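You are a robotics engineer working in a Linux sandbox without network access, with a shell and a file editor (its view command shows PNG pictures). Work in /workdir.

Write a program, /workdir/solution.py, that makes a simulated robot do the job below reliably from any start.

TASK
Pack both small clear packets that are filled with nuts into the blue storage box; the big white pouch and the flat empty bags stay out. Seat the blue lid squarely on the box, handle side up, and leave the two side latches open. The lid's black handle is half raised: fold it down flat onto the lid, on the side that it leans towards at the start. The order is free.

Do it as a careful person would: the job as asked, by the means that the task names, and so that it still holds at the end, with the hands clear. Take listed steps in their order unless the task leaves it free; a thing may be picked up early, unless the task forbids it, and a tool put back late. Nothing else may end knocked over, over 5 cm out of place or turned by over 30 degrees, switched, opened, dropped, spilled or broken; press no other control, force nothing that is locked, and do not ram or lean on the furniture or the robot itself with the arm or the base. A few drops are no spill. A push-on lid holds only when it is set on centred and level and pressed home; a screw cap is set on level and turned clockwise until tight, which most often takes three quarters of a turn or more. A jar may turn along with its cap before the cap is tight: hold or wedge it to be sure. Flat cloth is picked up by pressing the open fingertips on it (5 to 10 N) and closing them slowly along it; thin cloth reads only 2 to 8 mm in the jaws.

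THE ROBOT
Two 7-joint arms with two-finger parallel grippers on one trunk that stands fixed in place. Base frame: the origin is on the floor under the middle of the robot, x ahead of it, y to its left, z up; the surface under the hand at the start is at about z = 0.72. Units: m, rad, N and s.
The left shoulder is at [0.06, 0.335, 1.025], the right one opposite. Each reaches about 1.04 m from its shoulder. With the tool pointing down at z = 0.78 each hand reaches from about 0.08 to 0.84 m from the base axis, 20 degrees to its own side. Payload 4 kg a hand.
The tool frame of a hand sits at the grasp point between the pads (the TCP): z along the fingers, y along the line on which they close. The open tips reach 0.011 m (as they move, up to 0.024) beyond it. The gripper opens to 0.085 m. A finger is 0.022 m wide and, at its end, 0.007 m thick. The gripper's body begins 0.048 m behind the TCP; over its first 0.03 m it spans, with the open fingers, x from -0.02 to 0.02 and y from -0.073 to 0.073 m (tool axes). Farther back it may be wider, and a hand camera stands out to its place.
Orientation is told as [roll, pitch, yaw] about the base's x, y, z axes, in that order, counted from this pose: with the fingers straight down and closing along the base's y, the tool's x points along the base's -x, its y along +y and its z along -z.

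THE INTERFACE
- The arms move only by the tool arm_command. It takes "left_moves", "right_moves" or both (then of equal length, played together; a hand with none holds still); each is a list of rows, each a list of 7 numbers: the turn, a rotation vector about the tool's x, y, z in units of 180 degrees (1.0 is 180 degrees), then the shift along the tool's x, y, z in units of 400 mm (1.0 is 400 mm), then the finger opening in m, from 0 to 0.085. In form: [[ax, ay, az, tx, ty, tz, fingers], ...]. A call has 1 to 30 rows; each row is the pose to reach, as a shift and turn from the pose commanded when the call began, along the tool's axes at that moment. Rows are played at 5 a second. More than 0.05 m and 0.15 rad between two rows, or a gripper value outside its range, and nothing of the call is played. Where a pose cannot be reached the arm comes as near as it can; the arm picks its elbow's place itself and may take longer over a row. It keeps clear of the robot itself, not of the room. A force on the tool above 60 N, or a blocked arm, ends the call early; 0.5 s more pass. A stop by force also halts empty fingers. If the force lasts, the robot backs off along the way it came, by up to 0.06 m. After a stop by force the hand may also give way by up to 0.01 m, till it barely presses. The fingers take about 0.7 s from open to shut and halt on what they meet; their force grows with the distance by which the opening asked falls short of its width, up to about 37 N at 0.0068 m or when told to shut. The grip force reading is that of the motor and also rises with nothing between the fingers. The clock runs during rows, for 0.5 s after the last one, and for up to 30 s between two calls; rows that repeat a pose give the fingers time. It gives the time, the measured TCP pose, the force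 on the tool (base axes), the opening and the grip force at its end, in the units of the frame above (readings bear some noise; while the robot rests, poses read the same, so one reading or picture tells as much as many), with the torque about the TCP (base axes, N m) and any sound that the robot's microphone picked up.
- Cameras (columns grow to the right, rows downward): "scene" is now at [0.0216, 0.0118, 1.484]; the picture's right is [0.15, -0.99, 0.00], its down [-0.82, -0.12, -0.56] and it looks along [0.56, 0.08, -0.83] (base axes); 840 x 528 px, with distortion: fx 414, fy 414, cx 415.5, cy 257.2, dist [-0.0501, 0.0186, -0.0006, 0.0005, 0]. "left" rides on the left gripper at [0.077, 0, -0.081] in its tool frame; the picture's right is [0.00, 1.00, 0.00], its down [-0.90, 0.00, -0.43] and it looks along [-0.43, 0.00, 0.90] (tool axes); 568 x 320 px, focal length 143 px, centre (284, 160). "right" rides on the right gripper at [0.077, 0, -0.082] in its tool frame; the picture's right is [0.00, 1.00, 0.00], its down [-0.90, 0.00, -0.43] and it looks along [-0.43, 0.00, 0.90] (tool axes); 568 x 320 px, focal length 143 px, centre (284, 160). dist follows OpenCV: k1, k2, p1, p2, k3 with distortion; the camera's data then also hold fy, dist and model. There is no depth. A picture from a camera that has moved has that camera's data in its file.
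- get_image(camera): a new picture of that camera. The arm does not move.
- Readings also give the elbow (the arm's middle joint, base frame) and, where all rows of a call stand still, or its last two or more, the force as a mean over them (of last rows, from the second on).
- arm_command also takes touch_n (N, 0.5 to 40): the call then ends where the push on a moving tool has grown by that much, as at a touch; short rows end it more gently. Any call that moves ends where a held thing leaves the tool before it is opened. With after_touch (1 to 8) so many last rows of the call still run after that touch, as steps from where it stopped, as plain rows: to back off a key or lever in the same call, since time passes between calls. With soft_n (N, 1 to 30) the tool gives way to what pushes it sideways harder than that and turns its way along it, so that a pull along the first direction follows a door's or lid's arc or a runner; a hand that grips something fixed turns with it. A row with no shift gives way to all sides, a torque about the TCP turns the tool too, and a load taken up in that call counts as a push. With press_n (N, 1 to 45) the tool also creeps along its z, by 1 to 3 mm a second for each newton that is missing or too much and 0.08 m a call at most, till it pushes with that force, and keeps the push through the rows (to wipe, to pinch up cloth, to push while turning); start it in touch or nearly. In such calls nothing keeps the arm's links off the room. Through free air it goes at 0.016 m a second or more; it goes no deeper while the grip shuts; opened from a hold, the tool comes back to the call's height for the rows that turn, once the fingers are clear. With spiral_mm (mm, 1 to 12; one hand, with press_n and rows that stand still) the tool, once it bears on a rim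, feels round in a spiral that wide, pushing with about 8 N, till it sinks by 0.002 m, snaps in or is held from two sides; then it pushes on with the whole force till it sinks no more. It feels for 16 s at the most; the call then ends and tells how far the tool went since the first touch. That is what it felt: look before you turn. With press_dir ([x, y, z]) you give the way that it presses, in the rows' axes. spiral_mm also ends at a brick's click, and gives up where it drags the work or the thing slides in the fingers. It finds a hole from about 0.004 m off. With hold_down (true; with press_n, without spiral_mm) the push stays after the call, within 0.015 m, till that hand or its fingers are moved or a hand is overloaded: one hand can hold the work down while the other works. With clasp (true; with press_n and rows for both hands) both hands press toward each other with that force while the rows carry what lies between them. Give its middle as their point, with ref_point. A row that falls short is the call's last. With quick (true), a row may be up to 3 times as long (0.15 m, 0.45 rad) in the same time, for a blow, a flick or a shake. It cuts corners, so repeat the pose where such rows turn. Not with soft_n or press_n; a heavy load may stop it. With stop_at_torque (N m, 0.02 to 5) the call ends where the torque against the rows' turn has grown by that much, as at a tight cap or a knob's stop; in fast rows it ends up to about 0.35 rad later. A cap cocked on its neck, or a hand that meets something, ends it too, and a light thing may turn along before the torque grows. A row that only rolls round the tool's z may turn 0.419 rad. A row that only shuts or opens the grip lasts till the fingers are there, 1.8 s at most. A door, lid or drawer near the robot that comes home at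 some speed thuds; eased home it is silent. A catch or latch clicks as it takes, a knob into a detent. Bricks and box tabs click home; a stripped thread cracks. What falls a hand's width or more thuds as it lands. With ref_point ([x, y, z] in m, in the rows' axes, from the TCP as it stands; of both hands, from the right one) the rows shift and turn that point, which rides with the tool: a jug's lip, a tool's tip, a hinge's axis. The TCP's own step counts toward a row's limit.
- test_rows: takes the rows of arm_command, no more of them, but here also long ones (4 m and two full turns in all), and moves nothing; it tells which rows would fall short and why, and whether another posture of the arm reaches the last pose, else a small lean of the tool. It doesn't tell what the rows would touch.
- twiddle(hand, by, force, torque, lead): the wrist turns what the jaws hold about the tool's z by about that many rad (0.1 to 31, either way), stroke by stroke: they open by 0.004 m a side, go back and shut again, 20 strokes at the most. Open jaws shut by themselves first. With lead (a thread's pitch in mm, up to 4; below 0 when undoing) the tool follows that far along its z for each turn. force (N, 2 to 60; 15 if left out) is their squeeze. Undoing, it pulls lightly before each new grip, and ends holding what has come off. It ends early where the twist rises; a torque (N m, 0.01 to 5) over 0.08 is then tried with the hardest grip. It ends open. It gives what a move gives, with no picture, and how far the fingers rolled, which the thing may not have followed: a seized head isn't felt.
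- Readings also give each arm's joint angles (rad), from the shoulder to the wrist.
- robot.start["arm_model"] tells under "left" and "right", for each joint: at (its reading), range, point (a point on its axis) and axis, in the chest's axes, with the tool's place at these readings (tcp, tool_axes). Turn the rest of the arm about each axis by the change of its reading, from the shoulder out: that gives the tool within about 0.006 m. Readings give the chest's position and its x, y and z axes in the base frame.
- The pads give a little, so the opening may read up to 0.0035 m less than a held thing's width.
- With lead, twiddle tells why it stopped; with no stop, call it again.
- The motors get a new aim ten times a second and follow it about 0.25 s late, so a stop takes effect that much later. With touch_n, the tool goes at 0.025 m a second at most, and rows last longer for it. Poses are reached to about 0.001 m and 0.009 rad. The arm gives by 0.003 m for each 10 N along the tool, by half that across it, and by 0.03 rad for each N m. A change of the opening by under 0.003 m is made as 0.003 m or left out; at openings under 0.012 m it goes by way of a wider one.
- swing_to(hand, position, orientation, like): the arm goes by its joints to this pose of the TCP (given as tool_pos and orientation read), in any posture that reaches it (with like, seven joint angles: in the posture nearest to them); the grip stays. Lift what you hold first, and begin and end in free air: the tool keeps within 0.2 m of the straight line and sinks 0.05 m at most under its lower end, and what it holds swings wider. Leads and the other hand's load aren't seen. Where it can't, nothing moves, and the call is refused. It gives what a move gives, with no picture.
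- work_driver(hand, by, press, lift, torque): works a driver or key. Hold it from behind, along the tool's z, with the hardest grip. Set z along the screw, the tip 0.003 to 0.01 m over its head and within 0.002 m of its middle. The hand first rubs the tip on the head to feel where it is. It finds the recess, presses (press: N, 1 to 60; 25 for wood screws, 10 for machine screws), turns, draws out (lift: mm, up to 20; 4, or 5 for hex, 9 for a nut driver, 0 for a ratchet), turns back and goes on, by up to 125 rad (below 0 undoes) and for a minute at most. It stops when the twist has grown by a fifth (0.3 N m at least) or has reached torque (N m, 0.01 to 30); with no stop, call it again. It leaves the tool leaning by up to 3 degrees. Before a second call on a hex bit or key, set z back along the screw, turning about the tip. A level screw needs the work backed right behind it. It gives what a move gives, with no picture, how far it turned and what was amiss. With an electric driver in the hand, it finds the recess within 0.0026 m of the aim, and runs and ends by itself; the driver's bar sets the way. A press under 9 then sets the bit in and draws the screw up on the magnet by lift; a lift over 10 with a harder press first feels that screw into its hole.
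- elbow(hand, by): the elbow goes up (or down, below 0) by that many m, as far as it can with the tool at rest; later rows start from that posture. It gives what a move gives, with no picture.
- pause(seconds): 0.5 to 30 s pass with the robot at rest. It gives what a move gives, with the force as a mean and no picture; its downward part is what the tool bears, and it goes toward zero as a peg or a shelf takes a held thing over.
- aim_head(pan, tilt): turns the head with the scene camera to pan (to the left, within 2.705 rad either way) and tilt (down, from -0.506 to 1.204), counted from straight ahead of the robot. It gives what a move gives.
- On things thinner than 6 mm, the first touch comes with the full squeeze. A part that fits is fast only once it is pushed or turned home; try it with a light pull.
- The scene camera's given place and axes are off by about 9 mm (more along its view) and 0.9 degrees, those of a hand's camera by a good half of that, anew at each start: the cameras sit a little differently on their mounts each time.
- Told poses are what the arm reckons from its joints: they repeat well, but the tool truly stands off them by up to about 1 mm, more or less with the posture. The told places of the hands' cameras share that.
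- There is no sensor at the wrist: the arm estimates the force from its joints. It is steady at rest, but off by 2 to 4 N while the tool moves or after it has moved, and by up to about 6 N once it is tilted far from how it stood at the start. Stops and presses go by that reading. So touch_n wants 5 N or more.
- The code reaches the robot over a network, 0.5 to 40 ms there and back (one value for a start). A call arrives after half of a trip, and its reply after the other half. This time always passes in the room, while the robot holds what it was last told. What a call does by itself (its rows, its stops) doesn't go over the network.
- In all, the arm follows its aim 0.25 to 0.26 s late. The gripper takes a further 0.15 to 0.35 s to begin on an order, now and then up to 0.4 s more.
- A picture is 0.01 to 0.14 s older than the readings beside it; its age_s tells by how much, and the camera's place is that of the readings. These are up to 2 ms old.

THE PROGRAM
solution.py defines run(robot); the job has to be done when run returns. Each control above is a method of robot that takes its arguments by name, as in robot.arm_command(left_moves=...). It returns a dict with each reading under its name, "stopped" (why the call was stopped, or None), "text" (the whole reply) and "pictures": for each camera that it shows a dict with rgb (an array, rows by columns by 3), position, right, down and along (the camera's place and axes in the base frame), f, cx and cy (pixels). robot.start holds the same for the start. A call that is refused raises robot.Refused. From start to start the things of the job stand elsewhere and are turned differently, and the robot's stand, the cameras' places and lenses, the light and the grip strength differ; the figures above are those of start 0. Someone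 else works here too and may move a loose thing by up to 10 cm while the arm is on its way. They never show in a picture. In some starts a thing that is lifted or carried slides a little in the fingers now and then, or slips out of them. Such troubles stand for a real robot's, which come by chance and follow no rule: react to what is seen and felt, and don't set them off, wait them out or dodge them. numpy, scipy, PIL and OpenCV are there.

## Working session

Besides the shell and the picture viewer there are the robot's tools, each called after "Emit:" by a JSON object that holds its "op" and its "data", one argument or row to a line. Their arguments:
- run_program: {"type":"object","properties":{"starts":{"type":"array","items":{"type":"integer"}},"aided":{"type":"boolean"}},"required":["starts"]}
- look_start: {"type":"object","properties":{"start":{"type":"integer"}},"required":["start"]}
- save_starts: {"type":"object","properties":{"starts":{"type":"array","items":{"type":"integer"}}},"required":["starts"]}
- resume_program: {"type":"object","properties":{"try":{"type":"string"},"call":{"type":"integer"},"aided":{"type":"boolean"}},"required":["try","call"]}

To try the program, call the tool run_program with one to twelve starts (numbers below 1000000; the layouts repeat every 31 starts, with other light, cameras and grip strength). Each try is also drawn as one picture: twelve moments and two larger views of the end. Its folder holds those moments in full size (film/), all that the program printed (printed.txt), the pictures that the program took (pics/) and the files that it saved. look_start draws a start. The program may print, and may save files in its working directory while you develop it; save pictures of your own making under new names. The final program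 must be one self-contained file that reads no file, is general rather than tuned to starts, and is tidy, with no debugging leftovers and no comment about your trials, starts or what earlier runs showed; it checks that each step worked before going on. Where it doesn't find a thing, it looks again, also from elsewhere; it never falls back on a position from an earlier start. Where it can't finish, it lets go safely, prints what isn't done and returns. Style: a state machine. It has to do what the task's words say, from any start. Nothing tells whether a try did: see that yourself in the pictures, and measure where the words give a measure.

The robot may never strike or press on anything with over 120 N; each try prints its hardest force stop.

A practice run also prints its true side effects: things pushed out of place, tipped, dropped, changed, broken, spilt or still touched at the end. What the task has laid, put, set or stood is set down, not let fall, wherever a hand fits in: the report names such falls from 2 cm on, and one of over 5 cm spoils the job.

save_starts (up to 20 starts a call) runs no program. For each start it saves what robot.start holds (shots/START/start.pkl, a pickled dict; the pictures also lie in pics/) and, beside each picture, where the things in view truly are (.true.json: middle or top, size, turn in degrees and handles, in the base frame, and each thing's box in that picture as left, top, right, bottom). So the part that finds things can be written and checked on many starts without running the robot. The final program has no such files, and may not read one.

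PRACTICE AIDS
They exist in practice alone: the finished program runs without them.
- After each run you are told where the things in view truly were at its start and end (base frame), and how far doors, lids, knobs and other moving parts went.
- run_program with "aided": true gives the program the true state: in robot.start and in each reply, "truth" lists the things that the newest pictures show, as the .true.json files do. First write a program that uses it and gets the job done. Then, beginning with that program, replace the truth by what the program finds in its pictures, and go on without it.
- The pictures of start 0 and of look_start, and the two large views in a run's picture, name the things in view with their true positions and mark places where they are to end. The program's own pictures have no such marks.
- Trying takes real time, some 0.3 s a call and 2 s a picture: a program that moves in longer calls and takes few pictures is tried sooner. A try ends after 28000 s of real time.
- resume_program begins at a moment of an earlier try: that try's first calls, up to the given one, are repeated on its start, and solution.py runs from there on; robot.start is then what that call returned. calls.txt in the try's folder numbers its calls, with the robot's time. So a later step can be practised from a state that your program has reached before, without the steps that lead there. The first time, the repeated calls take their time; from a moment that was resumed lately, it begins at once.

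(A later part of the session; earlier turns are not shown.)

```bash
cd /workdir && cat build.sh && wc -l src/*.py && cat src/70_job.py
```

```text
#!/bin/bash
cd /workdir; cat src/[0-9]*.py > solution.py; [ "$1" = dev ] && cat dev/debug.py >> solution.py; python -m py_compile solution.py && wc -l solution.py
  133 src/10_geometry.py
  169 src/20_hand.py
  215 src/30_vision.py
   29 src/35_handle.py
  109 src/40_packets.py
  188 src/50_planning.py
  139 src/60_scene.py
  434 src/70_job.py
 1416 total
# ---------------------------------------------------------------- the job

class State(Enum):
    SURVEY = auto()
    MEASURE_BOX = auto()
    PICK_PACKET = auto()
    PACK_PACKET = auto()
    CHECK_BOX = auto()
    PICK_LID = auto()
    REST_LID = auto()
    SEAT_LID = auto()
    CHECK_LID = auto()
    LEAN_HANDLE = auto()
    FOLD_HANDLE = auto()
    RECOVER = auto()
    GIVE_UP = auto()
    DONE = auto()


Load = namedtuple("Load", "name hand held origin")    # origin: the tool's pose that would put the thing back


class Job:
    """The state machine: each state is a method that returns the next state."""

    PACKETS = 2
    POSSIBLE, LIKELY, SURE = 0.45, 0.62, 0.7    # scores of a packet's sighting
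    FIRM_PINCH = 0.0017            # fingers that shut farther hold no more than a packet's margin
    MAX_FALL = 0.046
    CARRY_Z = TABLE_Z + 0.18       # of the lid's foot
    FLAT, LEANING, STEEP = np.radians([8, 50, 66])    # angles of the handle
    MAX_FOLDS = 5
    MAX_TROUBLES = 12
    MAX_STEPS = 90

    def __init__(self, robot):
        self.rig = Rig(robot)
        self.scene = Scene(self.rig)
        self.load = self.packet = self.lid_target = self.overview = None
        self.dead_ends = []
        self.carried = self.packed = self.folds = self.troubles = 0
        self.box_measured = self.lid_rested = self.seated = False

    def run(self):
        state = State.SURVEY
        self.rig.call("aim_head", pan=0.0, tilt=0.85)
        for step in itertools.count():
            try:
                state = getattr(self, state.name.lower())()
            except Trouble as trouble:
                print(f"{state.name}: {trouble}")
                self.troubles += 1
                state = State.RECOVER
            if state is State.DONE:
                return
            if self.troubles > self.MAX_TROUBLES or step > self.MAX_STEPS:
                state = State.GIVE_UP

    @property
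    def box_hand(self):
        """The hand that is nearer to the box."""
        return min(self.rig.hands, key=lambda hand: np.linalg.norm(self.scene.box[:3, 3] - hand.shoulder))

    def use(self, hand):
        """Takes the other hand out of the way."""
        for other in self.rig.hands:
            if other is not hand:
                other.park()

    def loose_packets(self, picture, height, area, least_score):
        """Packets outside the box, the nearest to it first; a place where none was found counts for less."""
        found = []
        for place, score in find_packets(picture, TABLE_Z + height, *area):
            score -= 0.15 * sum(gap(place, other)[0] < 0.03 for other in self.dead_ends)
            distance = outline_distance(*apply(inverse(self.scene.box), place[:3, 3])[:2], *BOX_FOOT)
            if score > least_score and distance > 0:
                found.append((distance + (score < self.SURE), place))
        return [place for _, place in sorted(found, key=lambda entry: entry[0])]

    def survey(self):
        """Finds the things, from other places if need be, and picks the next piece of work."""
        scene, missing, packets = self.scene, {"box", "lid"}, []
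        all_packed = self.packed >= self.PACKETS
        for picture in scene.overviews():
            if picture.camera == "scene":
                self.overview = picture
            if "lid" in missing and scene.locate(picture, "lid", scene.TABLE):
                missing -= {"lid", "box"} if scene.lid_up() else {"lid"}
            before = scene.box
            if "box" in missing and scene.locate(picture, "box", scene.TABLE):
                missing.remove("box")
                self.box_measured &= gap(before, scene.box)[0] < 0.003
            packets = packets or self.loose_packets(picture, 0.02, scene.TABLE, self.SURE if all_packed else self.LIKELY)
            if not missing and (packets or all_packed or not self.box_measured):
                break
        if missing:
            raise Trouble(f"the {' and the '.join(sorted(missing))} cannot be found")
        if scene.lid_up():
            return State.CHECK_LID
        if not self.box_measured:
            return State.MEASURE_BOX
        if packets:
            self.packet = packets[0]
            return State.PICK_PACKET
        if all_packed:
            return State.PICK_LID
        if self.carried > self.packed:    # a packet that is nowhere outside may have slipped into the box
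            return State.CHECK_BOX
        raise Trouble("a packet cannot be found")

    def measure_box(self):
        self.use(self.box_hand)
        self.box_hand.opening = WIDE
        self.scene.inspect(self.box_hand, "box")
        self.box_measured = True
        return State.SURVEY

    # -- the packets

    @property
    def packet_floor(self):
        """The height on which the next packet will lie."""
        return TABLE_Z + BOX_FLOOR + 0.012 * min(self.packed, 1)

    def packet_grip(self, hand, tub):
        """Grips the packet as near its middle as still lets the hand set it down in the box."""
        packet, box = at_height(self.packet, TABLE_Z + PACKET_HALF[2] - 0.003), self.scene.box
        for offset in (0.006, 0.02, 0.032):
            grip = plan_packet_grip(hand, packet, box, tub, offset)
            held = inverse(grip) @ packet
            if plan_release(hand, box, held, self.packet_floor)[0] < 0.015:
                break
        return grip, held

    def packets_below(self, hand, in_tub, within):
        """Packets that the hand's camera shows near the place of the chosen one."""
        area = (self.packet[:2, 3], (within, within))
        return self.loose_packets(self.scene.picture(hand.side), 0.025 if in_tub else 0.01, area, self.POSSIBLE)

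    def straddle_packet(self, hand, grip, in_tub):
        """Takes a last look, then feels for the ground under the packet, so that the fingers shut just above it."""
        hand.go(shifted(grip, 0.06 * UP))
        hand.feel(shifted(grip, 0.02 * UP))
        if min((gap(place, self.packet)[0] for place in self.packets_below(hand, in_tub, 0.1)), default=0) > 0.025:
            raise Trouble("the packet has moved")
        growth = (tip_reach(0.0) - tip_reach(PACKET_OPENING)) * grip[:3, 2]    # of the fingers as they shut
        hand.feel(shifted(grip, growth - 0.003 * UP))
        height = hand.tool[2, 3] - growth[2] - grip[2, 3]
        if height > 0.03:
            raise Trouble("the hand met something above the packet")
        hand.go(shifted(grip, (max(height, 0) + 0.002) * UP))

    def pick_packet(self):
        hand = self.box_hand
        tub, score = find_tub(self.overview, self.packet[:2, 3])
        tub = tub if score > 0.38 else None
        in_tub = tub is not None and outline_distance(*apply(inverse(tub), self.packet[:3, 3])[:2], *TUB_RIM) < 0
        self.use(hand)
        hand.opening = PACKET_OPENING
        hand.travel(shifted(self.packet_grip(hand, tub)[0], 0.085 * UP))
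        seen = self.packets_below(hand, in_tub, 0.03)
        if not seen:
            self.dead_ends.append(self.packet)
            raise Trouble("the packet is not where it was")
        self.packet = seen[0]
        grip, held = self.packet_grip(hand, tub)
        hand.travel(shifted(grip, 0.085 * UP))
        self.straddle_packet(hand, grip, in_tub)
        width = hand.grip(0.0)
        self.load = Load("packet", hand, held, hand.tool)
        if width < self.FIRM_PINCH:
            self.release_packet()
            raise Trouble("the packet is not well between the fingers")
        hand.go(shifted(hand.tool, 0.04 * UP), stride=0.01)
        hand.go(at_height(hand.tool, hand.TRAVEL_Z), stride=0.025)
        if not hand.holding:
            raise Trouble("the packet did not come along")
        self.carried += 1
        return State.PACK_PACKET

    def packet_release(self):
        fall, release = plan_release(self.load.hand, self.scene.box, self.load.held, self.packet_floor)
        if fall > self.MAX_FALL:
            raise Trouble("the hand cannot reach down into the box")
        return release

    def release_packet(self):
        """Film may cling to a pad, so the fingers shut once more a little higher up to feel for it."""
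        hand = self.load.hand
        low = hand.tool
        for rise in (0.04, 0.045, 0.05, 0.055):
            hand.grip(PACKET_RELEASE)
            hand.go(shifted(low, rise * UP), stride=0.01)
            hand.grip(0.0)
            if not hand.holding:
                self.load = None
                hand.grip(PACKET_RELEASE)
                return
            hand.feel(low)
        raise Trouble("the packet clings to the fingers")

    def pack_packet(self):
        hand, scene = self.load.hand, self.scene
        scene.update(scene.look_at(hand, scene.top("box")), "box")
        if not hand.holding:
            raise Trouble("the packet was lost on the way")
        release = self.packet_release()
        hand.go(at_height(release, hand.TRAVEL_Z), at_height(release, hand.TRAVEL_Z - 0.03))
        hand.feel(release)
        if hand.tool[2, 3] > release[2, 3] + 0.015:
            raise Trouble("the way into the box was not free")
        self.release_packet()
        hand.go(at_height(hand.tool, hand.TRAVEL_Z))
        return State.CHECK_BOX

    def check_box(self):
        """Counts a packet as packed, if the box has stayed in its place and nuts are to be seen in it."""
        hand, scene = self.box_hand, self.scene
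        hand.opening = WIDE
        picture = scene.look_at(hand, scene.top("box"))
        if scene.update(picture, "box") > 0.02:
            raise Trouble("the box has moved")
        if nuts_in_box(picture, scene.box) < 0.01:
            raise Trouble("no packet is to be seen in the box")
        self.packed += 1
        return State.SURVEY

    # -- the lid

    def lid_plan(self, hands):
        """Straight onto the box where one grip suits both ends, else by way of a rest on the table."""
        lid, angle, box = self.scene.lid, self.scene.handle, self.scene.box
        direct = plan_lid_grip(hands, lid, angle, box, [] if self.scene.lid_up() else seats_on(box))
        if direct.cost < (np.inf if self.lid_rested else 0.6):
            return direct
        plans = [direct._replace(cost=direct.cost + 0.5)]
        for place in resting_places(self.overview, yaw_of(box)):
            for seat in seats_on(box):
                rest = flat_pose(*place[:3, 3], yaw_of(seat))
                first = plan_lid_grip(hands, lid, angle, box, [rest])
                second = plan_lid_grip(self.rig.hands, rest, angle, box, [seat])
                plans.append(first._replace(cost=max(first.cost, second.cost) + 0.3 * min(first.cost, second.cost)))
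            if any(np.isfinite(plan.cost) for plan in plans[1:]):
                break
        best = min(plans, key=lambda plan: plan.cost)
        if np.isinf(best.cost):
            raise Trouble("the lid's handle is out of reach")
        return best

    @staticmethod
    def holds_lid(hand):
        return 0.005 < hand.reading("grip_width") < 0.016

    @staticmethod
    def straddle_handle(hand, grip):
        hand.go(nudged(grip, [0, 0, -0.035, 0, 0, 0]))
        hand.feel(grip)
        if apply(inverse(grip), hand.tool[:3, 3])[2] < -0.005:
            raise Trouble("the hand met something on its way to the handle")

    @staticmethod
    def leave_handle(hand):
        hand.grip(HANDLE_OPENING)
        hand.go(nudged(hand.tool, [0, 0, -0.05, 0, 0, 0]), stride=0.015)

    def grip_handle(self, hand, grip):
        self.straddle_handle(hand, grip)
        hand.grip(0.0)
        if not self.holds_lid(hand):
            self.leave_handle(hand)
            raise Trouble("the handle is not between the fingers")

    def pick_lid(self):
        scene = self.scene
        hand = self.lid_plan(self.rig.hands).hand
        self.use(hand)
        hand.opening = WIDE
        scene.inspect(hand, "lid")
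        hand.opening = HANDLE_OPENING
        for _ in range(3):
            plan = self.lid_plan([hand])
            hand.travel(nudged(scene.lid @ inverse(plan.held), [0, 0, -APPROACH, 0, 0, 0]))
            if scene.update(scene.picture(hand.side), "lid") < 0.008:
                break
        self.grip_handle(hand, scene.lid @ inverse(plan.held))
        clear = shifted(hand.tool, way_out(scene.lid, scene.box))
        self.load = Load("lid", hand, inverse(hand.tool) @ scene.lid, clear)
        self.lid_target, self.seated = plan.target, False
        hand.go(shifted(hand.tool, 0.03 * UP), shifted(clear, 0.03 * UP), stride=0.01)
        hand.go(shifted(clear, max(self.CARRY_Z - scene.lid[2, 3], 0.03) * UP), stride=0.02)
        self.measure_load()
        return State.SEAT_LID if plan.target[2, 3] > TABLE_Z + 0.05 else State.REST_LID

    def measure_load(self):
        if not self.holds_lid(self.load.hand):
            raise Trouble("the lid slipped out of the fingers")
        self.load = self.load._replace(held=self.scene.measure_held_lid(self.load.hand, self.load.held))

    def holding_at(self, place, height=0.0):
        """The tool's pose that holds the lid so high above a place."""
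        return shifted(place, height * UP) @ inverse(self.load.held)

    def carry_lid(self, place):
        hand = self.load.hand
        hand.go(self.holding_at(at_height(place, self.CARRY_Z)), stride=0.024, level=True)
        self.measure_load()

    def release_lid(self):
        hand = self.load.hand
        self.scene.tracker.expect("lid", hand.tool @ self.load.held, [0.005, 0.005, 0.005, 0.03, 0.03, 0.03])
        self.load = None
        self.leave_handle(hand)

    def rest_lid(self):
        """Sets the lid on the table, turned like the box, where the other grip can take it."""
        hand = self.load.hand
        self.carry_lid(self.lid_target)
        hand.go(self.holding_at(self.lid_target, 0.06), stride=0.02)
        hand.feel(self.holding_at(self.lid_target, -0.001))
        if (hand.tool @ self.load.held)[2, 3] > TABLE_Z + 0.015:
            raise Trouble("something is in the way where the lid should rest")
        self.release_lid()
        self.lid_rested = True
        return State.SURVEY

    def seat_lid(self):
        hand, seat, hover = self.load.hand, self.lid_target, 0.018
        self.lid_rested = False
        self.carry_lid(seat)
        for _ in range(4):
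            if hand.slack(self.holding_at(seat, hover)) < 0.006:
                raise Trouble("the lid has turned too far in the fingers")
            hand.go(self.holding_at(seat, hover), stride=0.01)
            self.measure_load()
            seat = min(seats_on(self.scene.box), key=lambda place: gap(place, seat)[1])
            distance, angle = gap(self.scene.lid, shifted(seat, hover * UP))
            if distance < 0.0015 and angle < 0.012:
                break
        hand.feel(self.holding_at(seat, hover), self.holding_at(seat, -0.002), stride=0.003)
        self.measure_load()
        if not self.scene.lid_seated():
            self.box_measured = False
            raise Trouble("the lid did not go down over the rim")
        self.release_lid()
        return State.CHECK_LID

    def check_lid(self):
        hand = self.box_hand
        self.use(hand)
        hand.opening = WIDE
        self.scene.tracker.expect("lid", self.scene.lid, [0.005, 0.005, 0.005, 0.03, 0.03, 0.03])
        self.scene.inspect(hand, "lid", aslant=self.folds > 0)
        self.seated = self.scene.lid_seated()
        if not self.seated:
            return State.PICK_LID
        if self.scene.handle > self.STEEP:
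            return State.LEAN_HANDLE
        if self.scene.handle > self.FLAT * (2 if self.folds > 1 else 1):
            return State.FOLD_HANDLE if self.folds < self.MAX_FOLDS else State.GIVE_UP
        hand.park()
        return State.DONE

    def lean_handle(self):
        """A handle too steep to be pressed down is led back, loose between the fingers, to the side it came from."""
        scene = self.scene
        arc = [scene.lid @ pose(handle_point(angle) - handle_point(self.LEANING))
               for angle in np.linspace(scene.handle, self.LEANING, 6)]
        cost, hand, held, _ = plan_lid_grip(self.rig.hands, arc[0], self.LEANING, scene.box, arc[-1:])
        if np.isinf(cost):
            raise Trouble("the lid's handle is out of reach")
        grips = [place @ inverse(held) for place in arc]
        self.use(hand)
        hand.opening = HANDLE_OPENING
        hand.travel(nudged(grips[0], [0, 0, -APPROACH, 0, 0, 0]))
        self.straddle_handle(hand, grips[0])
        hand.grip(HANDLE_CAGE)
        hand.feel(*grips[1:], force=10.0)
        self.leave_handle(hand)
        return State.CHECK_LID

    def fold_handle(self):
        """Shut fingertips press the bar down along its arc; each new attempt presses more firmly."""
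        hand, lid = self.box_hand, self.scene.lid
        bars = apply(lid, handle_point(np.linspace(self.scene.handle, 0, 8))) + BAR_RADIUS * UP
        bearing = hand.bearing(bars[-1])
        farthest = max(bars, key=lambda bar: np.linalg.norm(bar[:2] - hand.shoulder[:2]))
        axes = least_tilt(hand, lambda tilt: fingertips_on(farthest + 0.01 * UP, bearing, tilt))[:3, :3]
        arc = [fingertips_on(bar, bearing, np.arccos(-axes[2, 2])) for bar in bars]
        hand.grip(0.0)
        hand.travel(shifted(arc[0], 0.02 * UP))
        self.folds += 1
        force = 12.0 * min(self.folds, 3)
        hand.feel(*arc, shifted(arc[-1], -(0.003 + ARM_GIVE * force) * UP), force=force)
        hand.go(shifted(hand.tool, 0.04 * UP), stride=0.015)
        return State.CHECK_LID

    # -- trouble

    def let_go(self):
        """Sets what is still held back where it was taken."""
        if self.load is None:
            return
        name, hand, held, origin = self.load
        if hand.holding:
            hand.go(at_height(hand.tool, max(hand.tool[2, 3], hand.TRAVEL_Z)), stride=0.02)
            hand.go(at_height(origin, hand.TRAVEL_Z), stride=0.024, level=name == "lid")
            hand.feel(origin)
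            if name == "lid":
                self.release_lid()
            else:
                self.release_packet()
        elif name == "lid":    # how it was turned when it slipped out tells which side the handle belongs to
            self.scene.tracker.expect("lid", hand.tool @ held, self.scene.PERCHED)
        self.load = None

    def recover(self):
        self.let_go()
        return State.SURVEY

    def give_up(self):
        try:
            self.let_go()
            for hand in self.rig.hands:
                hand.park()
        except Trouble as trouble:
            print(f"GIVE_UP: {trouble}")
        undone = [f"{self.PACKETS - self.packed} packet(s) not packed"] * (self.packed < self.PACKETS)
        undone += ["lid not seated"] * (not self.seated) + ["handle not folded"]
        print("Not done:", ", ".join(undone))
        return State.DONE


def run(robot):
    Job(robot).run()
```

```bash
cd /workdir && cut -c1-220 runs/042_start90/log.txt | head -80
```

```text
#1 t=1 SURVEY handle 55/None []
   #4 scene lid sup 1.00 (0.807 -0.183 0.7201 y106.0 t0.3) 
   #4 scene box sup 1.00 (0.910 0.127 0.7200 y-13.8 t0.0) 
   #4 find_packets [('(0.424 0.220 0.7400 y75.0 t0.0)', 0.99), ('(0.686 0.150 0.7400 y0.0 t0.0)', 0.78)]
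#4 t=11 MEASURE_BOX handle 55/None []
   #6 left box sup 0.94 (0.877 0.118 0.7200 y-13.4 t0.0) 
   #8 left box sup 0.95 (0.880 0.119 0.7200 y-13.5 t0.0) 
#8 t=24 SURVEY handle 55/None []
   #10 scene lid sup 1.00 (0.811 -0.182 0.7202 y105.9 t0.2) 
   #10 scene box sup 1.00 (0.909 0.127 0.7201 y-13.8 t0.1) 
   #10 find_packets [('(0.424 0.218 0.7400 y82.5 t0.0)', 0.99), ('(0.686 0.150 0.7400 y0.0 t0.0)', 0.78)]
#10 t=29 MEASURE_BOX handle 55/None []
   #12 left box sup 0.94 (0.879 0.120 0.7199 y-13.4 t0.0) 
   #14 left box sup 0.95 (0.880 0.120 0.7200 y-13.5 t0.0) 
#14 t=41 SURVEY handle 55/None []
   #16 scene lid sup 1.00 (0.810 -0.182 0.7203 y105.9 t0.3) 
   #16 scene box sup 1.00 (0.909 0.127 0.7200 y-13.9 t0.0) 
   #16 find_packets [('(0.424 0.218 0.7400 y82.5 t0.0)', 0.99), ('(0.686 0.148 0.7400 y0.0 t0.0)', 0.78)]
#16 t=46 MEASURE_BOX handle 55/None []
   #18 left box sup 0.94 (0.880 0.120 0.7200 y-13.5 t0.0) 
   #20 left box sup 0.95 (0.880 0.120 0.7200 y-13.5 t0.0) 
#20 t=58 SURVEY handle 55/None []
   #22 scene lid sup 1.00 (0.810 -0.183 0.7203 y105.9 t0.3) 
   #22 scene box sup 0.99 (0.908 0.126 0.7201 y-13.8 t0.0) 
   #22 find_packets [('(0.424 0.218 0.7400 y82.5 t0.0)', 0.97), ('(0.686 0.148 0.7400 y0.0 t0.0)', 0.77)]
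#22 t=63 MEASURE_BOX handle 55/None []
   #24 left box sup 0.94 (0.880 0.119 0.7199 y-13.6 t0.1) 
   #26 left box sup 0.95 (0.880 0.120 0.7201 y-13.6 t0.1) 
#26 t=75 SURVEY handle 55/None []
   #28 scene lid sup 1.00 (0.809 -0.183 0.7203 y105.9 t0.3) 
   #28 scene box sup 1.00 (0.908 0.126 0.7201 y-13.9 t0.1) 
   #28 find_packets [('(0.424 0.218 0.7400 y82.5 t0.0)', 0.99), ('(0.684 0.148 0.7400 y0.0 t0.0)', 0.78)]
#28 t=79 MEASURE_BOX handle 55/None []
   #30 left box sup 0.94 (0.880 0.120 0.7201 y-13.5 t0.1) 
   #32 left box sup 0.95 (0.880 0.120 0.7202 y-13.6 t0.1) 
#32 t=91 SURVEY handle 55/None []
   #34 scene lid sup 1.00 (0.809 -0.183 0.7203 y105.8 t0.3) 
   #34 scene box sup 0.95 (0.880 0.120 0.7205 y-13.6 t0.1) 
   #34 find_packets [('(0.402 0.212 0.7400 y82.5 t0.0)', 0.99), ('(0.662 0.142 0.7400 y0.0 t0.0)', 0.79)]
#34 t=96 PICK_PACKET handle 55/None []
   #34 find_tub ('(0.652 0.140 0.7200 y90.0 t0.0)', 0.64)
   #36 find_packets [('(0.642 0.138 0.7450 y0.0 t0.0)', 0.73)]
   #39 left (0.636 0.138 0.7642 y-179.6 t0.2) F=[0.2 0.3 0.5] w=0.0764 g=0.0 stop=
   #40 find_packets [('(0.648 0.138 0.7450 y0.0 t0.0)', 0.67)]
   #41 left (0.637 0.137 0.7380 y179.8 t0.1) F=[-1.  -0.4  2.1] w=0.0764 g=0.9 stop=in row 7 (left hand): TOUCH; the commanded pose now lies on the row's line, as far along as the tool got
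   #43 left (0.635 0.139 0.7504 y179.9 t0.1) F=[0.1 0.5 1.5] w=0.0049 g=26.9 stop=
   #44 left (0.635 0.139 0.7908 y179.9 t0.1) F=[0.2 0.2 0.8] w=0.0043 g=27.1 stop=
   #45 left (0.635 0.138 0.9494 y179.9 t0.1) F=[-1.5  0.5  0.1] w=0.0043 g=27.1 stop=
   release fall 0.008 (0.878 0.120 0.7609 y-14.7 t25.0) held [-0.006  0.     0.017]
#45 t=121 PACK_PACKET handle 55/None []
   #46 left (0.817 0.145 0.9427 y-29.9 t19.8) F=[ 0.6 -0.4  0. ] w=0.0043 g=26.7 stop=
   #47 left box sup 0.94 (0.880 0.120 0.7204 y-13.6 t0.1) 
   #48 left (0.868 0.123 0.9202 y-14.7 t24.9) F=[-0.6 -0.1  1.3] w=0.0043 g=26.9 stop=
   #49 left (0.877 0.121 0.7711 y-14.5 t25.0) F=[0.1 0.1 0.2] w=0.0043 g=26.4 stop=
   #50 left (0.879 0.120 0.7611 y-14.6 t25.0) F=[0.3 0.  1.8] w=0.0043 g=27.0 stop=
   #53 left (0.879 0.120 0.8008 y-14.4 t25.1) F=[-0.8  0.   0.8] w=0.0000 g=20.8 stop=
#55 t=144 CHECK_BOX handle 55/None []
   #57 left box sup 0.95 (0.880 0.120 0.7204 y-13.6 t0.1) 
   #57 nuts_in_box 0.069
#57 t=146 SURVEY handle 55/None []
   #59 scene lid sup 1.00 (0.787 -0.189 0.7200 y105.9 t0.4) 
   #59 scene box sup 0.98 (0.880 0.120 0.7204 y-13.6 t0.1) 
   #59 find_packets [('(0.400 0.212 0.7400 y82.5 t0.0)', 0.99)]
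#59 t=150 PICK_PACKET handle 55/None []
   #59 find_tub ('(0.650 0.140 0.7200 y90.0 t0.0)', 0.7)
   #61 find_packets [('(0.404 0.214 0.7300 y75.0 t0.0)', 0.95)]
   #64 left (0.403 0.208 0.7640 y-105.0 t0.2) F=[-1.3  0.4  2.1] w=0.0759 g=0.0 stop=
   #65 find_packets [('(0.406 0.214 0.7300 y75.0 t0.0)', 0.9)]
   #66 left (0.402 0.209 0.7355 y-105.0 t0.1) F=[-1.8  1.9  8.2] w=0.0716 g=3.1 stop=in row 7 (left hand): TOUCH; the commanded pose now lies on the row's line, as far along as the tool got
   #67 left (0.403 0.208 0.7464 y-105.1 t0.4) F=[-0.8  1.3  0.5] w=0.0764 g=0.0 stop=in row 3 (left hand): the held thing left the tool; the commanded pose is now the measured one
   #69 left (0.402 0.208 0.7489 y-105.2 t0.1) F=[-0.8 -0.1  1.8] w=0.0059 g=11.0 stop=
   #70 left (0.402 0.208 0.7886 y-105.2 t0.2) F=[-0.4  0.2  1.1] w=0.0059 g=11.7 stop=
   #71 left (0.402 0.208 0.9497 y-105.2 t0.2) F=[-0.4 -0.5  0.7] w=0.0059 g=11.4 stop=
   release fall 0.008 (0.878 0.120 0.7729 y-14.7 t25.0) held [-0.006  0.     0.017]
#71 t=177 PACK_PACKET handle 55/None []
   #72 left (0.816 0.146 0.9436 y-29.7 t20.2) F=[0.4 0.5 1.2] w=0.0059 g=11.8 stop=
   #73 left box sup 0.93 (0.880 0.120 0.7204 y-13.6 t0.1) 
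   #74 left (0.869 0.122 0.9206 y-14.7 t24.9) F=[ 0.3 -0.9  1.3] w=0.0059 g=11.9 stop=
   #75 left (0.877 0.119 0.7729 y-14.7 t24.9) F=[-0.5 -0.8  4.3] w=0.0059 g=11.1 stop=
   #78 left (0.878 0.119 0.8133 y-14.7 t24.9) F=[0.1 0.1 0.3] w=0.0000 g=21.8 stop=
```

```bash
cd /workdir && cat src/60_scene.py && cat src/30_vision.py
```

```text
# ---------------------------------------------------------------- keeping track

class Scene:
    """What is known of box, lid and handle.  The lid's +y is the side to which the handle leant at first."""

    TABLE = ((0.66, 0.0), (0.44, 0.55))    # middle and half size of the area that is searched
    SHAPES = {"box": BOX, "lid": LID}
    STANDING = {"box": [0.03, 0.03, 0.001, 0.002, 0.002, 0.2], "lid": [0.03, 0.03, 0.002, 0.012, 0.012, 0.2]}
    PERCHED = [0.03, 0.03, 0.03, 0.15, 0.15, 0.2]

    def __init__(self, rig):
        self.rig, self.tracker = rig, Tracker()
        self.known = set()
        self.handle = np.radians(55)    # half raised, until it is measured; that takes more than one view

    @property
    def box(self):
        return self.tracker.poses["box"]

    @property
    def lid(self):
        return self.tracker.poses["lid"]

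    def picture(self, camera):
        return self.tracker.aim(self.rig.picture(camera))

    def look_at(self, hand, point, roll=np.pi, distance=0.12):
        """A picture from the hand's camera, with the point near its middle and clear of the fingers."""
        bearing = hand.bearing(point)

        def view(tilt):
            axes = tool_axes(bearing + hand.sign * (roll + hand.ROLL_STOP), tilt * heading(bearing))
            T = pose(point - axes @ [0.03, 0.0, distance], axes)
            return at_height(T, max(T[2, 3], point[2] + 0.75 * distance, 0.89))

        hand.travel(least_tilt(hand, view, 0.02))
        return self.picture(hand.side)

    def overviews(self):
        """Pictures of the table, each from another place."""
        for hand in self.rig.hands:
            hand.park()
        yield self.picture("scene")
        for hand in self.rig.hands:
            for x in (0.5, 0.8):
                yield self.look_at(hand, np.array([x, 0.15 * hand.sign, TABLE_Z]), distance=0.26)
            hand.park()

    def plausible(self, fit):
        """An outline alone could be the box's rim, so the lid also has to show its handle."""
        return fit.support > 0.45 and (fit.name == "box" or handle_angle([fit.picture], fit.place)[1] > 0.15)

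    def candidates(self, picture, name, area):
        """Groups of fits, the likelier places first."""
        shape, old = self.SHAPES[name], self.tracker.poses[name]
        levels = [(TABLE_Z, self.STANDING[name])]
        if name == "lid":
            levels += [(TABLE_Z + height, self.PERCHED) for height in (SEAT_HEIGHT, 0.04, 0.08)]
        if name in self.known:
            spread = self.PERCHED if old[2, 3] > TABLE_Z + 0.01 else self.STANDING[name]
            still = self.tracker.fit(picture, name, shape, reach=0.02)
            nudge = self.tracker.fit(picture, name, shape, old, spread, reach=0.02)
            yield [nudge if nudge.support > still.support + 0.08 else still]
        for z, spread in levels:
            guesses = [guess @ flat_pose(0, 0, 0, np.pi * (abs(wrap(yaw_of(guess) - yaw_of(old))) > np.pi / 2))
                       for guess in search_blue(picture, shape, z, *area)]
            yield [self.tracker.fit(picture, name, shape, guess, spread, reach=0.02) for guess in guesses]

    def locate(self, picture, name, area=None):
        """Finds box or lid in a picture, by default near its last place; returns whether it was found."""
        best = None
        for fits in self.candidates(picture, name, area or (self.tracker.poses[name][:2, 3], (0.14, 0.14))):
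            for fit in sorted(fits, key=lambda fit: -fit.support):
                if fit.support > (best.support + 0.08 if best else 0) and self.plausible(fit):
                    best = fit
            if best and best.support > 0.7:
                break
        if best is None:
            return False
        if name == "lid" and name not in self.known and handle_angle([picture], best.place)[0] > np.pi / 2:
            best = self.tracker.fit(picture, name, LID, best.place @ flat_pose(0, 0, 0, np.pi), self.STANDING[name])
        self.tracker.accept(best)
        self.known.add(name)
        return True

    def update(self, picture, name):
        """Finds a thing again; returns how far its rim has moved."""
        before = self.tracker.poses[name]
        if not self.locate(picture, name):
            raise Trouble(f"the {name} is not where it was")
        distance, angle = gap(before, self.tracker.poses[name])
        return distance + 0.12 * angle

    def top(self, name):
        return apply(self.tracker.poses[name], [0, 0, self.SHAPES[name].sizes[0][3]])

    def inspect(self, hand, name, aslant=False):
        """Measures box or lid from two sides, which also shows how the hand's camera sits.
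        With aslant, a third view across the handle shows how high its bar stands."""
        views = [(np.zeros(3), 2.0), (np.zeros(3), 3.9)]
        if aslant:
            across = self.lid[:3, 1] * np.sign(self.lid[:3, 1] @ (hand.shoulder - self.lid[:3, 3]))
            roll = hand.roll(pose(self.top(name) + 0.14 * across, tool_axes(yaw_of(self.lid))))
            views.append((0.14 * across, np.pi + wrap(roll - np.pi, np.pi)))
        pictures = []
        for shift, roll in sorted(views, key=lambda view: view[1]):
            pictures.append(self.look_at(hand, self.top(name) + shift, roll))
            self.update(pictures[-1], name)
        if name == "lid":
            self.handle = handle_angle([self.tracker.aim(picture) for picture in pictures], self.lid)[0]

    def measure_held_lid(self, hand, held):
        """The lid's pose in the tool's frame; it may have slid along its handle.
        Each camera sees only part of it, so either may take the lead."""
        pictures, trials = [self.picture(hand.side), self.picture("scene")], []
        for slide, order in itertools.product((0.0, -0.022, 0.022, -0.044, 0.044), (pictures, pictures[::-1])):
            tracker, support = copy.deepcopy(self.tracker), 0.0
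            tracker.expect("lid", hand.tool @ held @ pose([slide, 0, 0]), [0.008, 0.008, 0.008, 0.1, 0.1, 0.05])
            for picture in order:
                fit = tracker.fit(picture, "lid", LID, reach=0.006 if support else 0.02)
                if fit.support > 0.25:
                    tracker.accept(fit)
                    support += fit.support
            trials.append((support - 0.05 * bool(slide), tracker))
        support, tracker = max(trials, key=lambda trial: trial[0])
        if support < 0.45:
            raise Trouble("the lid is not in the hand as it should be")
        self.tracker = tracker
        return inverse(hand.tool) @ self.lid

    def lid_up(self):
        """Whether the lid lies as high as only the box can hold it."""
        return self.lid[2, 3] > TABLE_Z + 0.08

    def lid_seated(self):
        """Whether the lid's foot is below the box's rim all round, which it is only when it sits square."""
        return self.lid_up() and apply(self.lid, LID.rings[-1])[:, 2].max() < TABLE_Z + SEAT_HEIGHT + 0.004


# ---------------------------------------------------------------- seeing

def white_balance(rgb):
    """Gains that make the commonest light colour of a picture grey."""
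    colours = rgb[::2, ::2].reshape(-1, 3).astype(float)
    light = colours.mean(1)
    cast = np.log(colours[(light > np.percentile(light, 60)) & (colours.max(1) < 240)] + 1)
    cast -= cast.mean(1, keepdims=True)
    middle = np.median(cast, axis=0)
    for radius in (0.15, 0.08, 0.05):
        near = np.linalg.norm(cast - middle, axis=1) < radius
        middle = np.median(cast[near], axis=0) if near.any() else middle
    return np.exp(-np.clip(middle, -0.15, 0.15))


class Picture:
    """One camera picture; view is the camera's pose, as well as it is known."""

    def __init__(self, camera, data, balance):
        self.camera = camera
        self.rgb = (data["rgb"] * balance).astype(np.float32)
        axes = np.column_stack([data["right"], data["down"], data["along"]])
        self.told = self.view = pose(data["position"], Rotation.from_matrix(axes).as_matrix())
        self.focal = np.array([data["f"], data.get("fy", data["f"])], float)
        self.centre = np.array([data["cx"], data["cy"]], float) - 0.5
        self.distortion = data.get("dist", np.zeros(5))

    def pixels(self, points):
        """Pixels of points in the camera's frame; those out of view are marked far outside."""
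        depth = np.maximum(points[..., 2], 1e-3)
        x, y = points[..., 0] / depth, points[..., 1] / depth
        k1, k2, p1, p2, k3 = self.distortion
        r2 = np.minimum(x * x + y * y, 9.0)
        gain = 1 + r2 * (k1 + r2 * (k2 + r2 * k3))
        uv = np.stack([x * gain + 2 * p1 * x * y + p2 * (r2 + 2 * x * x),
                       y * gain + 2 * p2 * x * y + p1 * (r2 + 2 * y * y)], -1) * self.focal + self.centre
        return np.where(r2[..., None] < 9.0, uv, -1000.0)

    def project(self, points):
        return self.pixels(apply(inverse(self.view), points))

    def contains(self, uv, border=2):
        height, width = self.rgb.shape[:2]
        return np.all((uv >= border) & (uv <= np.array([width, height]) - 1 - border), axis=-1)

    def colours(self, uv):
        """Colours at a two-dimensional array of pixels; black outside the picture."""
        return cv2.remap(self.rgb, uv.astype(np.float32), None, cv2.INTER_LINEAR)

    def from_above(self, grid, z):
        """The picture laid on the level plane z at the grid's points, and where it covers that plane."""
        uv = self.project(np.dstack([grid, np.full(grid.shape[:2], z)]))
        return self.colours(uv), self.contains(uv)


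def plane_grid(centre, half, cell):
    """Points (x, y) round centre; rows run along x and columns along y."""
    axes = [c + cell * np.arange(-round(h / cell), round(h / cell) + 1) for c, h in zip(centre, half)]
    return np.dstack(np.meshgrid(*axes, indexing="ij"))


def blueness(rgb):
    """0 for what is not the blue plastic, 1 for what is."""
    r, g, b = rgb[..., 0], rgb[..., 1], rgb[..., 2]
    return np.clip(((2 * b - r - g) / (2 * b + r + g + 24) - 0.04) / 0.07, 0, 1)


def peaks(score, count, apart):
    """Indices of the highest separate peaks of an array."""
    tops = np.argwhere(score == ndimage.maximum_filter(score, apart))
    return [tuple(i) for i in tops[np.argsort(-score[tuple(tops.T)])[:count]]]


class Shape:
    """A blue thing as a stack of rounded rectangles (half x, half y, radius, z), the top one first."""

    def __init__(self, *sizes, skip=0.0):
        """The outline is not used within skip of the middle of the short sides."""
        self.sizes = sizes
        top, normals = outline(*sizes[0])
        plain = np.abs(top[:, 1]) >= skip
        self.rings, self.normals = np.array([outline(*size)[0][plain] for size in sizes]), normals[plain]

    def silhouette(self, eye):
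        """Points on the outline as seen from eye (own frame), with their outward normals."""
        rays = self.rings - eye
        outermost = np.argmax(np.arctan2(np.sum(rays * self.normals, -1), -rays[..., 2]), axis=0)
        return self.rings[outermost, np.arange(len(outermost))], self.normals


# Box and lid have their origin in the middle of their foot, and x along their long sides.
BOX_HEIGHT = 0.12
BOX_RIM = (0.1185, 0.0995, 0.0256)
BOX_FOOT = (0.0952, 0.0762, 0.016)
LID_HEIGHT = 0.016
LID_RIM = (0.124, 0.105, 0.0263)
LID_TOP = (0.1228, 0.1041, 0.026)
BOX = Shape((*BOX_RIM, BOX_HEIGHT), (*BOX_RIM, BOX_HEIGHT - 0.0065), (*BOX_FOOT, 0.0), skip=0.04)
LID = Shape((*LID_TOP, LID_HEIGHT), (*LID_RIM, 0.0))


def blue_edges(picture, uv, outward, reach):
    """How far along outward (pixels) the blue ends near each point; NaN where no such edge is."""
    along = outward[:, None, ::-1] * [-1, 1]

    def profile(steps):
        lines = uv[:, None] + steps[..., None] * outward[:, None]
        return np.mean([picture.colours(lines + k * along) for k in (-1, 0, 1)], axis=0)

    steps = np.arange(-reach - 3, reach + 4.51, 0.5)
    blue = blueness(profile(steps[None]))
    drop = np.minimum(blue[:, :-15], blue[:, 3:-12]) - np.maximum(blue[:, 15:], blue[:, 12:-3])
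    best = np.argmax(drop - 0.3 * np.abs(blue[:, 7:-8] - 0.5) - 0.1 * np.abs(steps[6:-9]) / reach, axis=1)
    offset = steps[best + 6]
    for _ in range(2):
        window = profile(offset[:, None] + np.arange(-2, 2.01, 0.5))
        chroma = 2 * window[..., 2] - window[..., 0] - window[..., 1]
        share = (chroma - chroma[:, -1:]) / np.maximum(chroma[:, :1] - chroma[:, -1:], 1)
        offset = offset + 0.5 * (np.clip(share, 0, 1).sum(1) - 4.5)
    found = (drop[np.arange(len(uv)), best] > 0.55) & picture.contains(uv + offset[:, None] * outward, 5)
    return np.where(found, offset, np.nan)


Fit = namedtuple("Fit", "picture name place mount covariance support")


class Tracker:
    """Kalman filter over the cameras' mounting errors and the poses of box and lid."""

    SLOTS = {name: slice(6 * i, 6 * i + 6) for i, name in enumerate(("left", "right", "scene", "box", "lid"))}

    def __init__(self):
        hand, head = [0.0035, 0.0035, 0.005] + [0.005] * 3, [0.005, 0.005, 0.009] + [0.01] * 3
        self.poses = {name: np.eye(4) for name in self.SLOTS}
        self.covariance = np.diag(np.square(hand + hand + head + [1.0] * 12))

    def aim(self, picture):
        picture.view = picture.told @ self.poses[picture.camera]
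        return picture

    def fit(self, picture, name, shape, guess=None, spread=None, reach=0.012):
        """Fits a shape's outline.  With guess and spread, what was known of its pose is dropped."""
        thing, camera = self.SLOTS[name], self.SLOTS[picture.camera]
        prior = np.zeros((37, 37))
        prior[:30, :30] = self.covariance
        prior[30:, 30:] = np.diag(np.square([0.0005] * 3 + [0.001] * 3 + [0.3]))    # this picture's own errors
        if guess is None:
            guess = self.poses[name]
        else:
            prior[thing, :] = prior[:, thing] = 0
            prior[thing, thing] = np.diag(np.square(spread))
        information, state = np.linalg.inv(prior), np.zeros(37)
        pixel = np.linalg.norm(guess[:3, 3] - picture.told[:3, 3]) / picture.focal[0]
        widest = int(np.clip(reach / pixel, 3, 24))
        for window in [widest] * 2 + [max(3, widest // 2)] * 2 + [max(3, widest // 4), 3, 2, 2]:
            view = nudged(nudged(picture.told @ self.poses[picture.camera], state[camera]), state[30:36])
            seen = inverse(view) @ nudged(guess, state[thing])
            own, normals = shape.silhouette(inverse(seen)[:3, 3])
            points = apply(seen, own)
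            uv = picture.pixels(points)
            along = picture.pixels(apply(seen, own + 0.001 * np.cross(UP, normals))) - uv
            outward = unit(along[:, ::-1] * [-1, 1] + 1e-9)
            offset = blue_edges(picture, uv, outward, window) - state[36]
            used = np.isfinite(offset)
            by_point = np.stack([np.sum((picture.pixels(points + 1e-4 * axis) - uv) * outward, -1) / 1e-4
                                 for axis in np.eye(3)], -1)[used]
            by_own = by_point @ seen[:3, :3]
            J = np.zeros((used.sum(), 37))
            J[:, thing] = np.hstack([by_own, np.cross(own[used], by_own)])
            J[:, camera] = J[:, 30:36] = -np.hstack([by_point, np.cross(points[used], by_point)])
            J[:, 36] = 1
            miss, step = offset[used], np.zeros(37)
            for _ in range(3):
                weight = 1 / (1 + ((miss - J @ step) / (0.3 * window)) ** 2) ** 2
                normal = information + (J.T * weight) @ J
                step = np.linalg.solve(normal, (J.T * weight) @ miss - information @ state)
            state += step
        support = np.sum(np.abs(miss - J @ step) < 0.8) / len(shape.normals)
        return Fit(picture, name, nudged(guess, state[thing]), state[:30], np.linalg.inv(normal)[:30, :30], support)

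    def expect(self, name, place, spread):
        """Sets what is known of a thing's pose."""
        thing = self.SLOTS[name]
        self.poses[name] = place
        self.covariance[thing, :] = self.covariance[:, thing] = 0
        self.covariance[thing, thing] = np.diag(np.square(spread))

    def accept(self, fit):
        for name, slot in self.SLOTS.items():
            self.poses[name] = nudged(self.poses[name], fit.mount[slot])
        self.poses[fit.name], self.covariance = fit.place, fit.covariance
        self.aim(fit.picture)


def search_blue(picture, shape, base_z, centre, half, count=4):
    """Likely poses of a level shape whose foot is at base_z, from how its rings lie on the blue."""
    cell = 0.005
    grid = plane_grid(centre, np.add(half, 0.17), cell)
    patch = plane_grid((0, 0), (0.17, 0.17), cell)
    yaws = np.arange(0, np.pi, np.pi / 30)
    score = np.zeros((len(yaws), *grid.shape[:2]), np.float32)
    for *size, z in (shape.sizes[0], shape.sizes[-1]):
        colours, covered = picture.from_above(grid, base_z + z)
        other = ((1 - blueness(colours)) * covered).astype(np.float32)
        blue = covered.astype(np.float32) - other
        for k, yaw in enumerate(yaws):
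            local = patch @ rot(yaw * UP)[:2, :2]
            distance = outline_distance(local[..., 0], local[..., 1], *size)
            inner, outer = (distance > -0.025) & (distance < 0), (distance > 0) & (distance < 0.015)
            score[k] += cv2.filter2D(blue - other, -1, (inner / inner.sum()).astype(np.float32))
            score[k] -= cv2.filter2D(blue, -1, (outer / outer.sum()).astype(np.float32))
    score[:, np.any(np.abs(grid - centre) > half, axis=-1)] = -9
    return [flat_pose(*grid[i, j], base_z, yaws[k]) for k, i, j in peaks(score, count, 7)]
```

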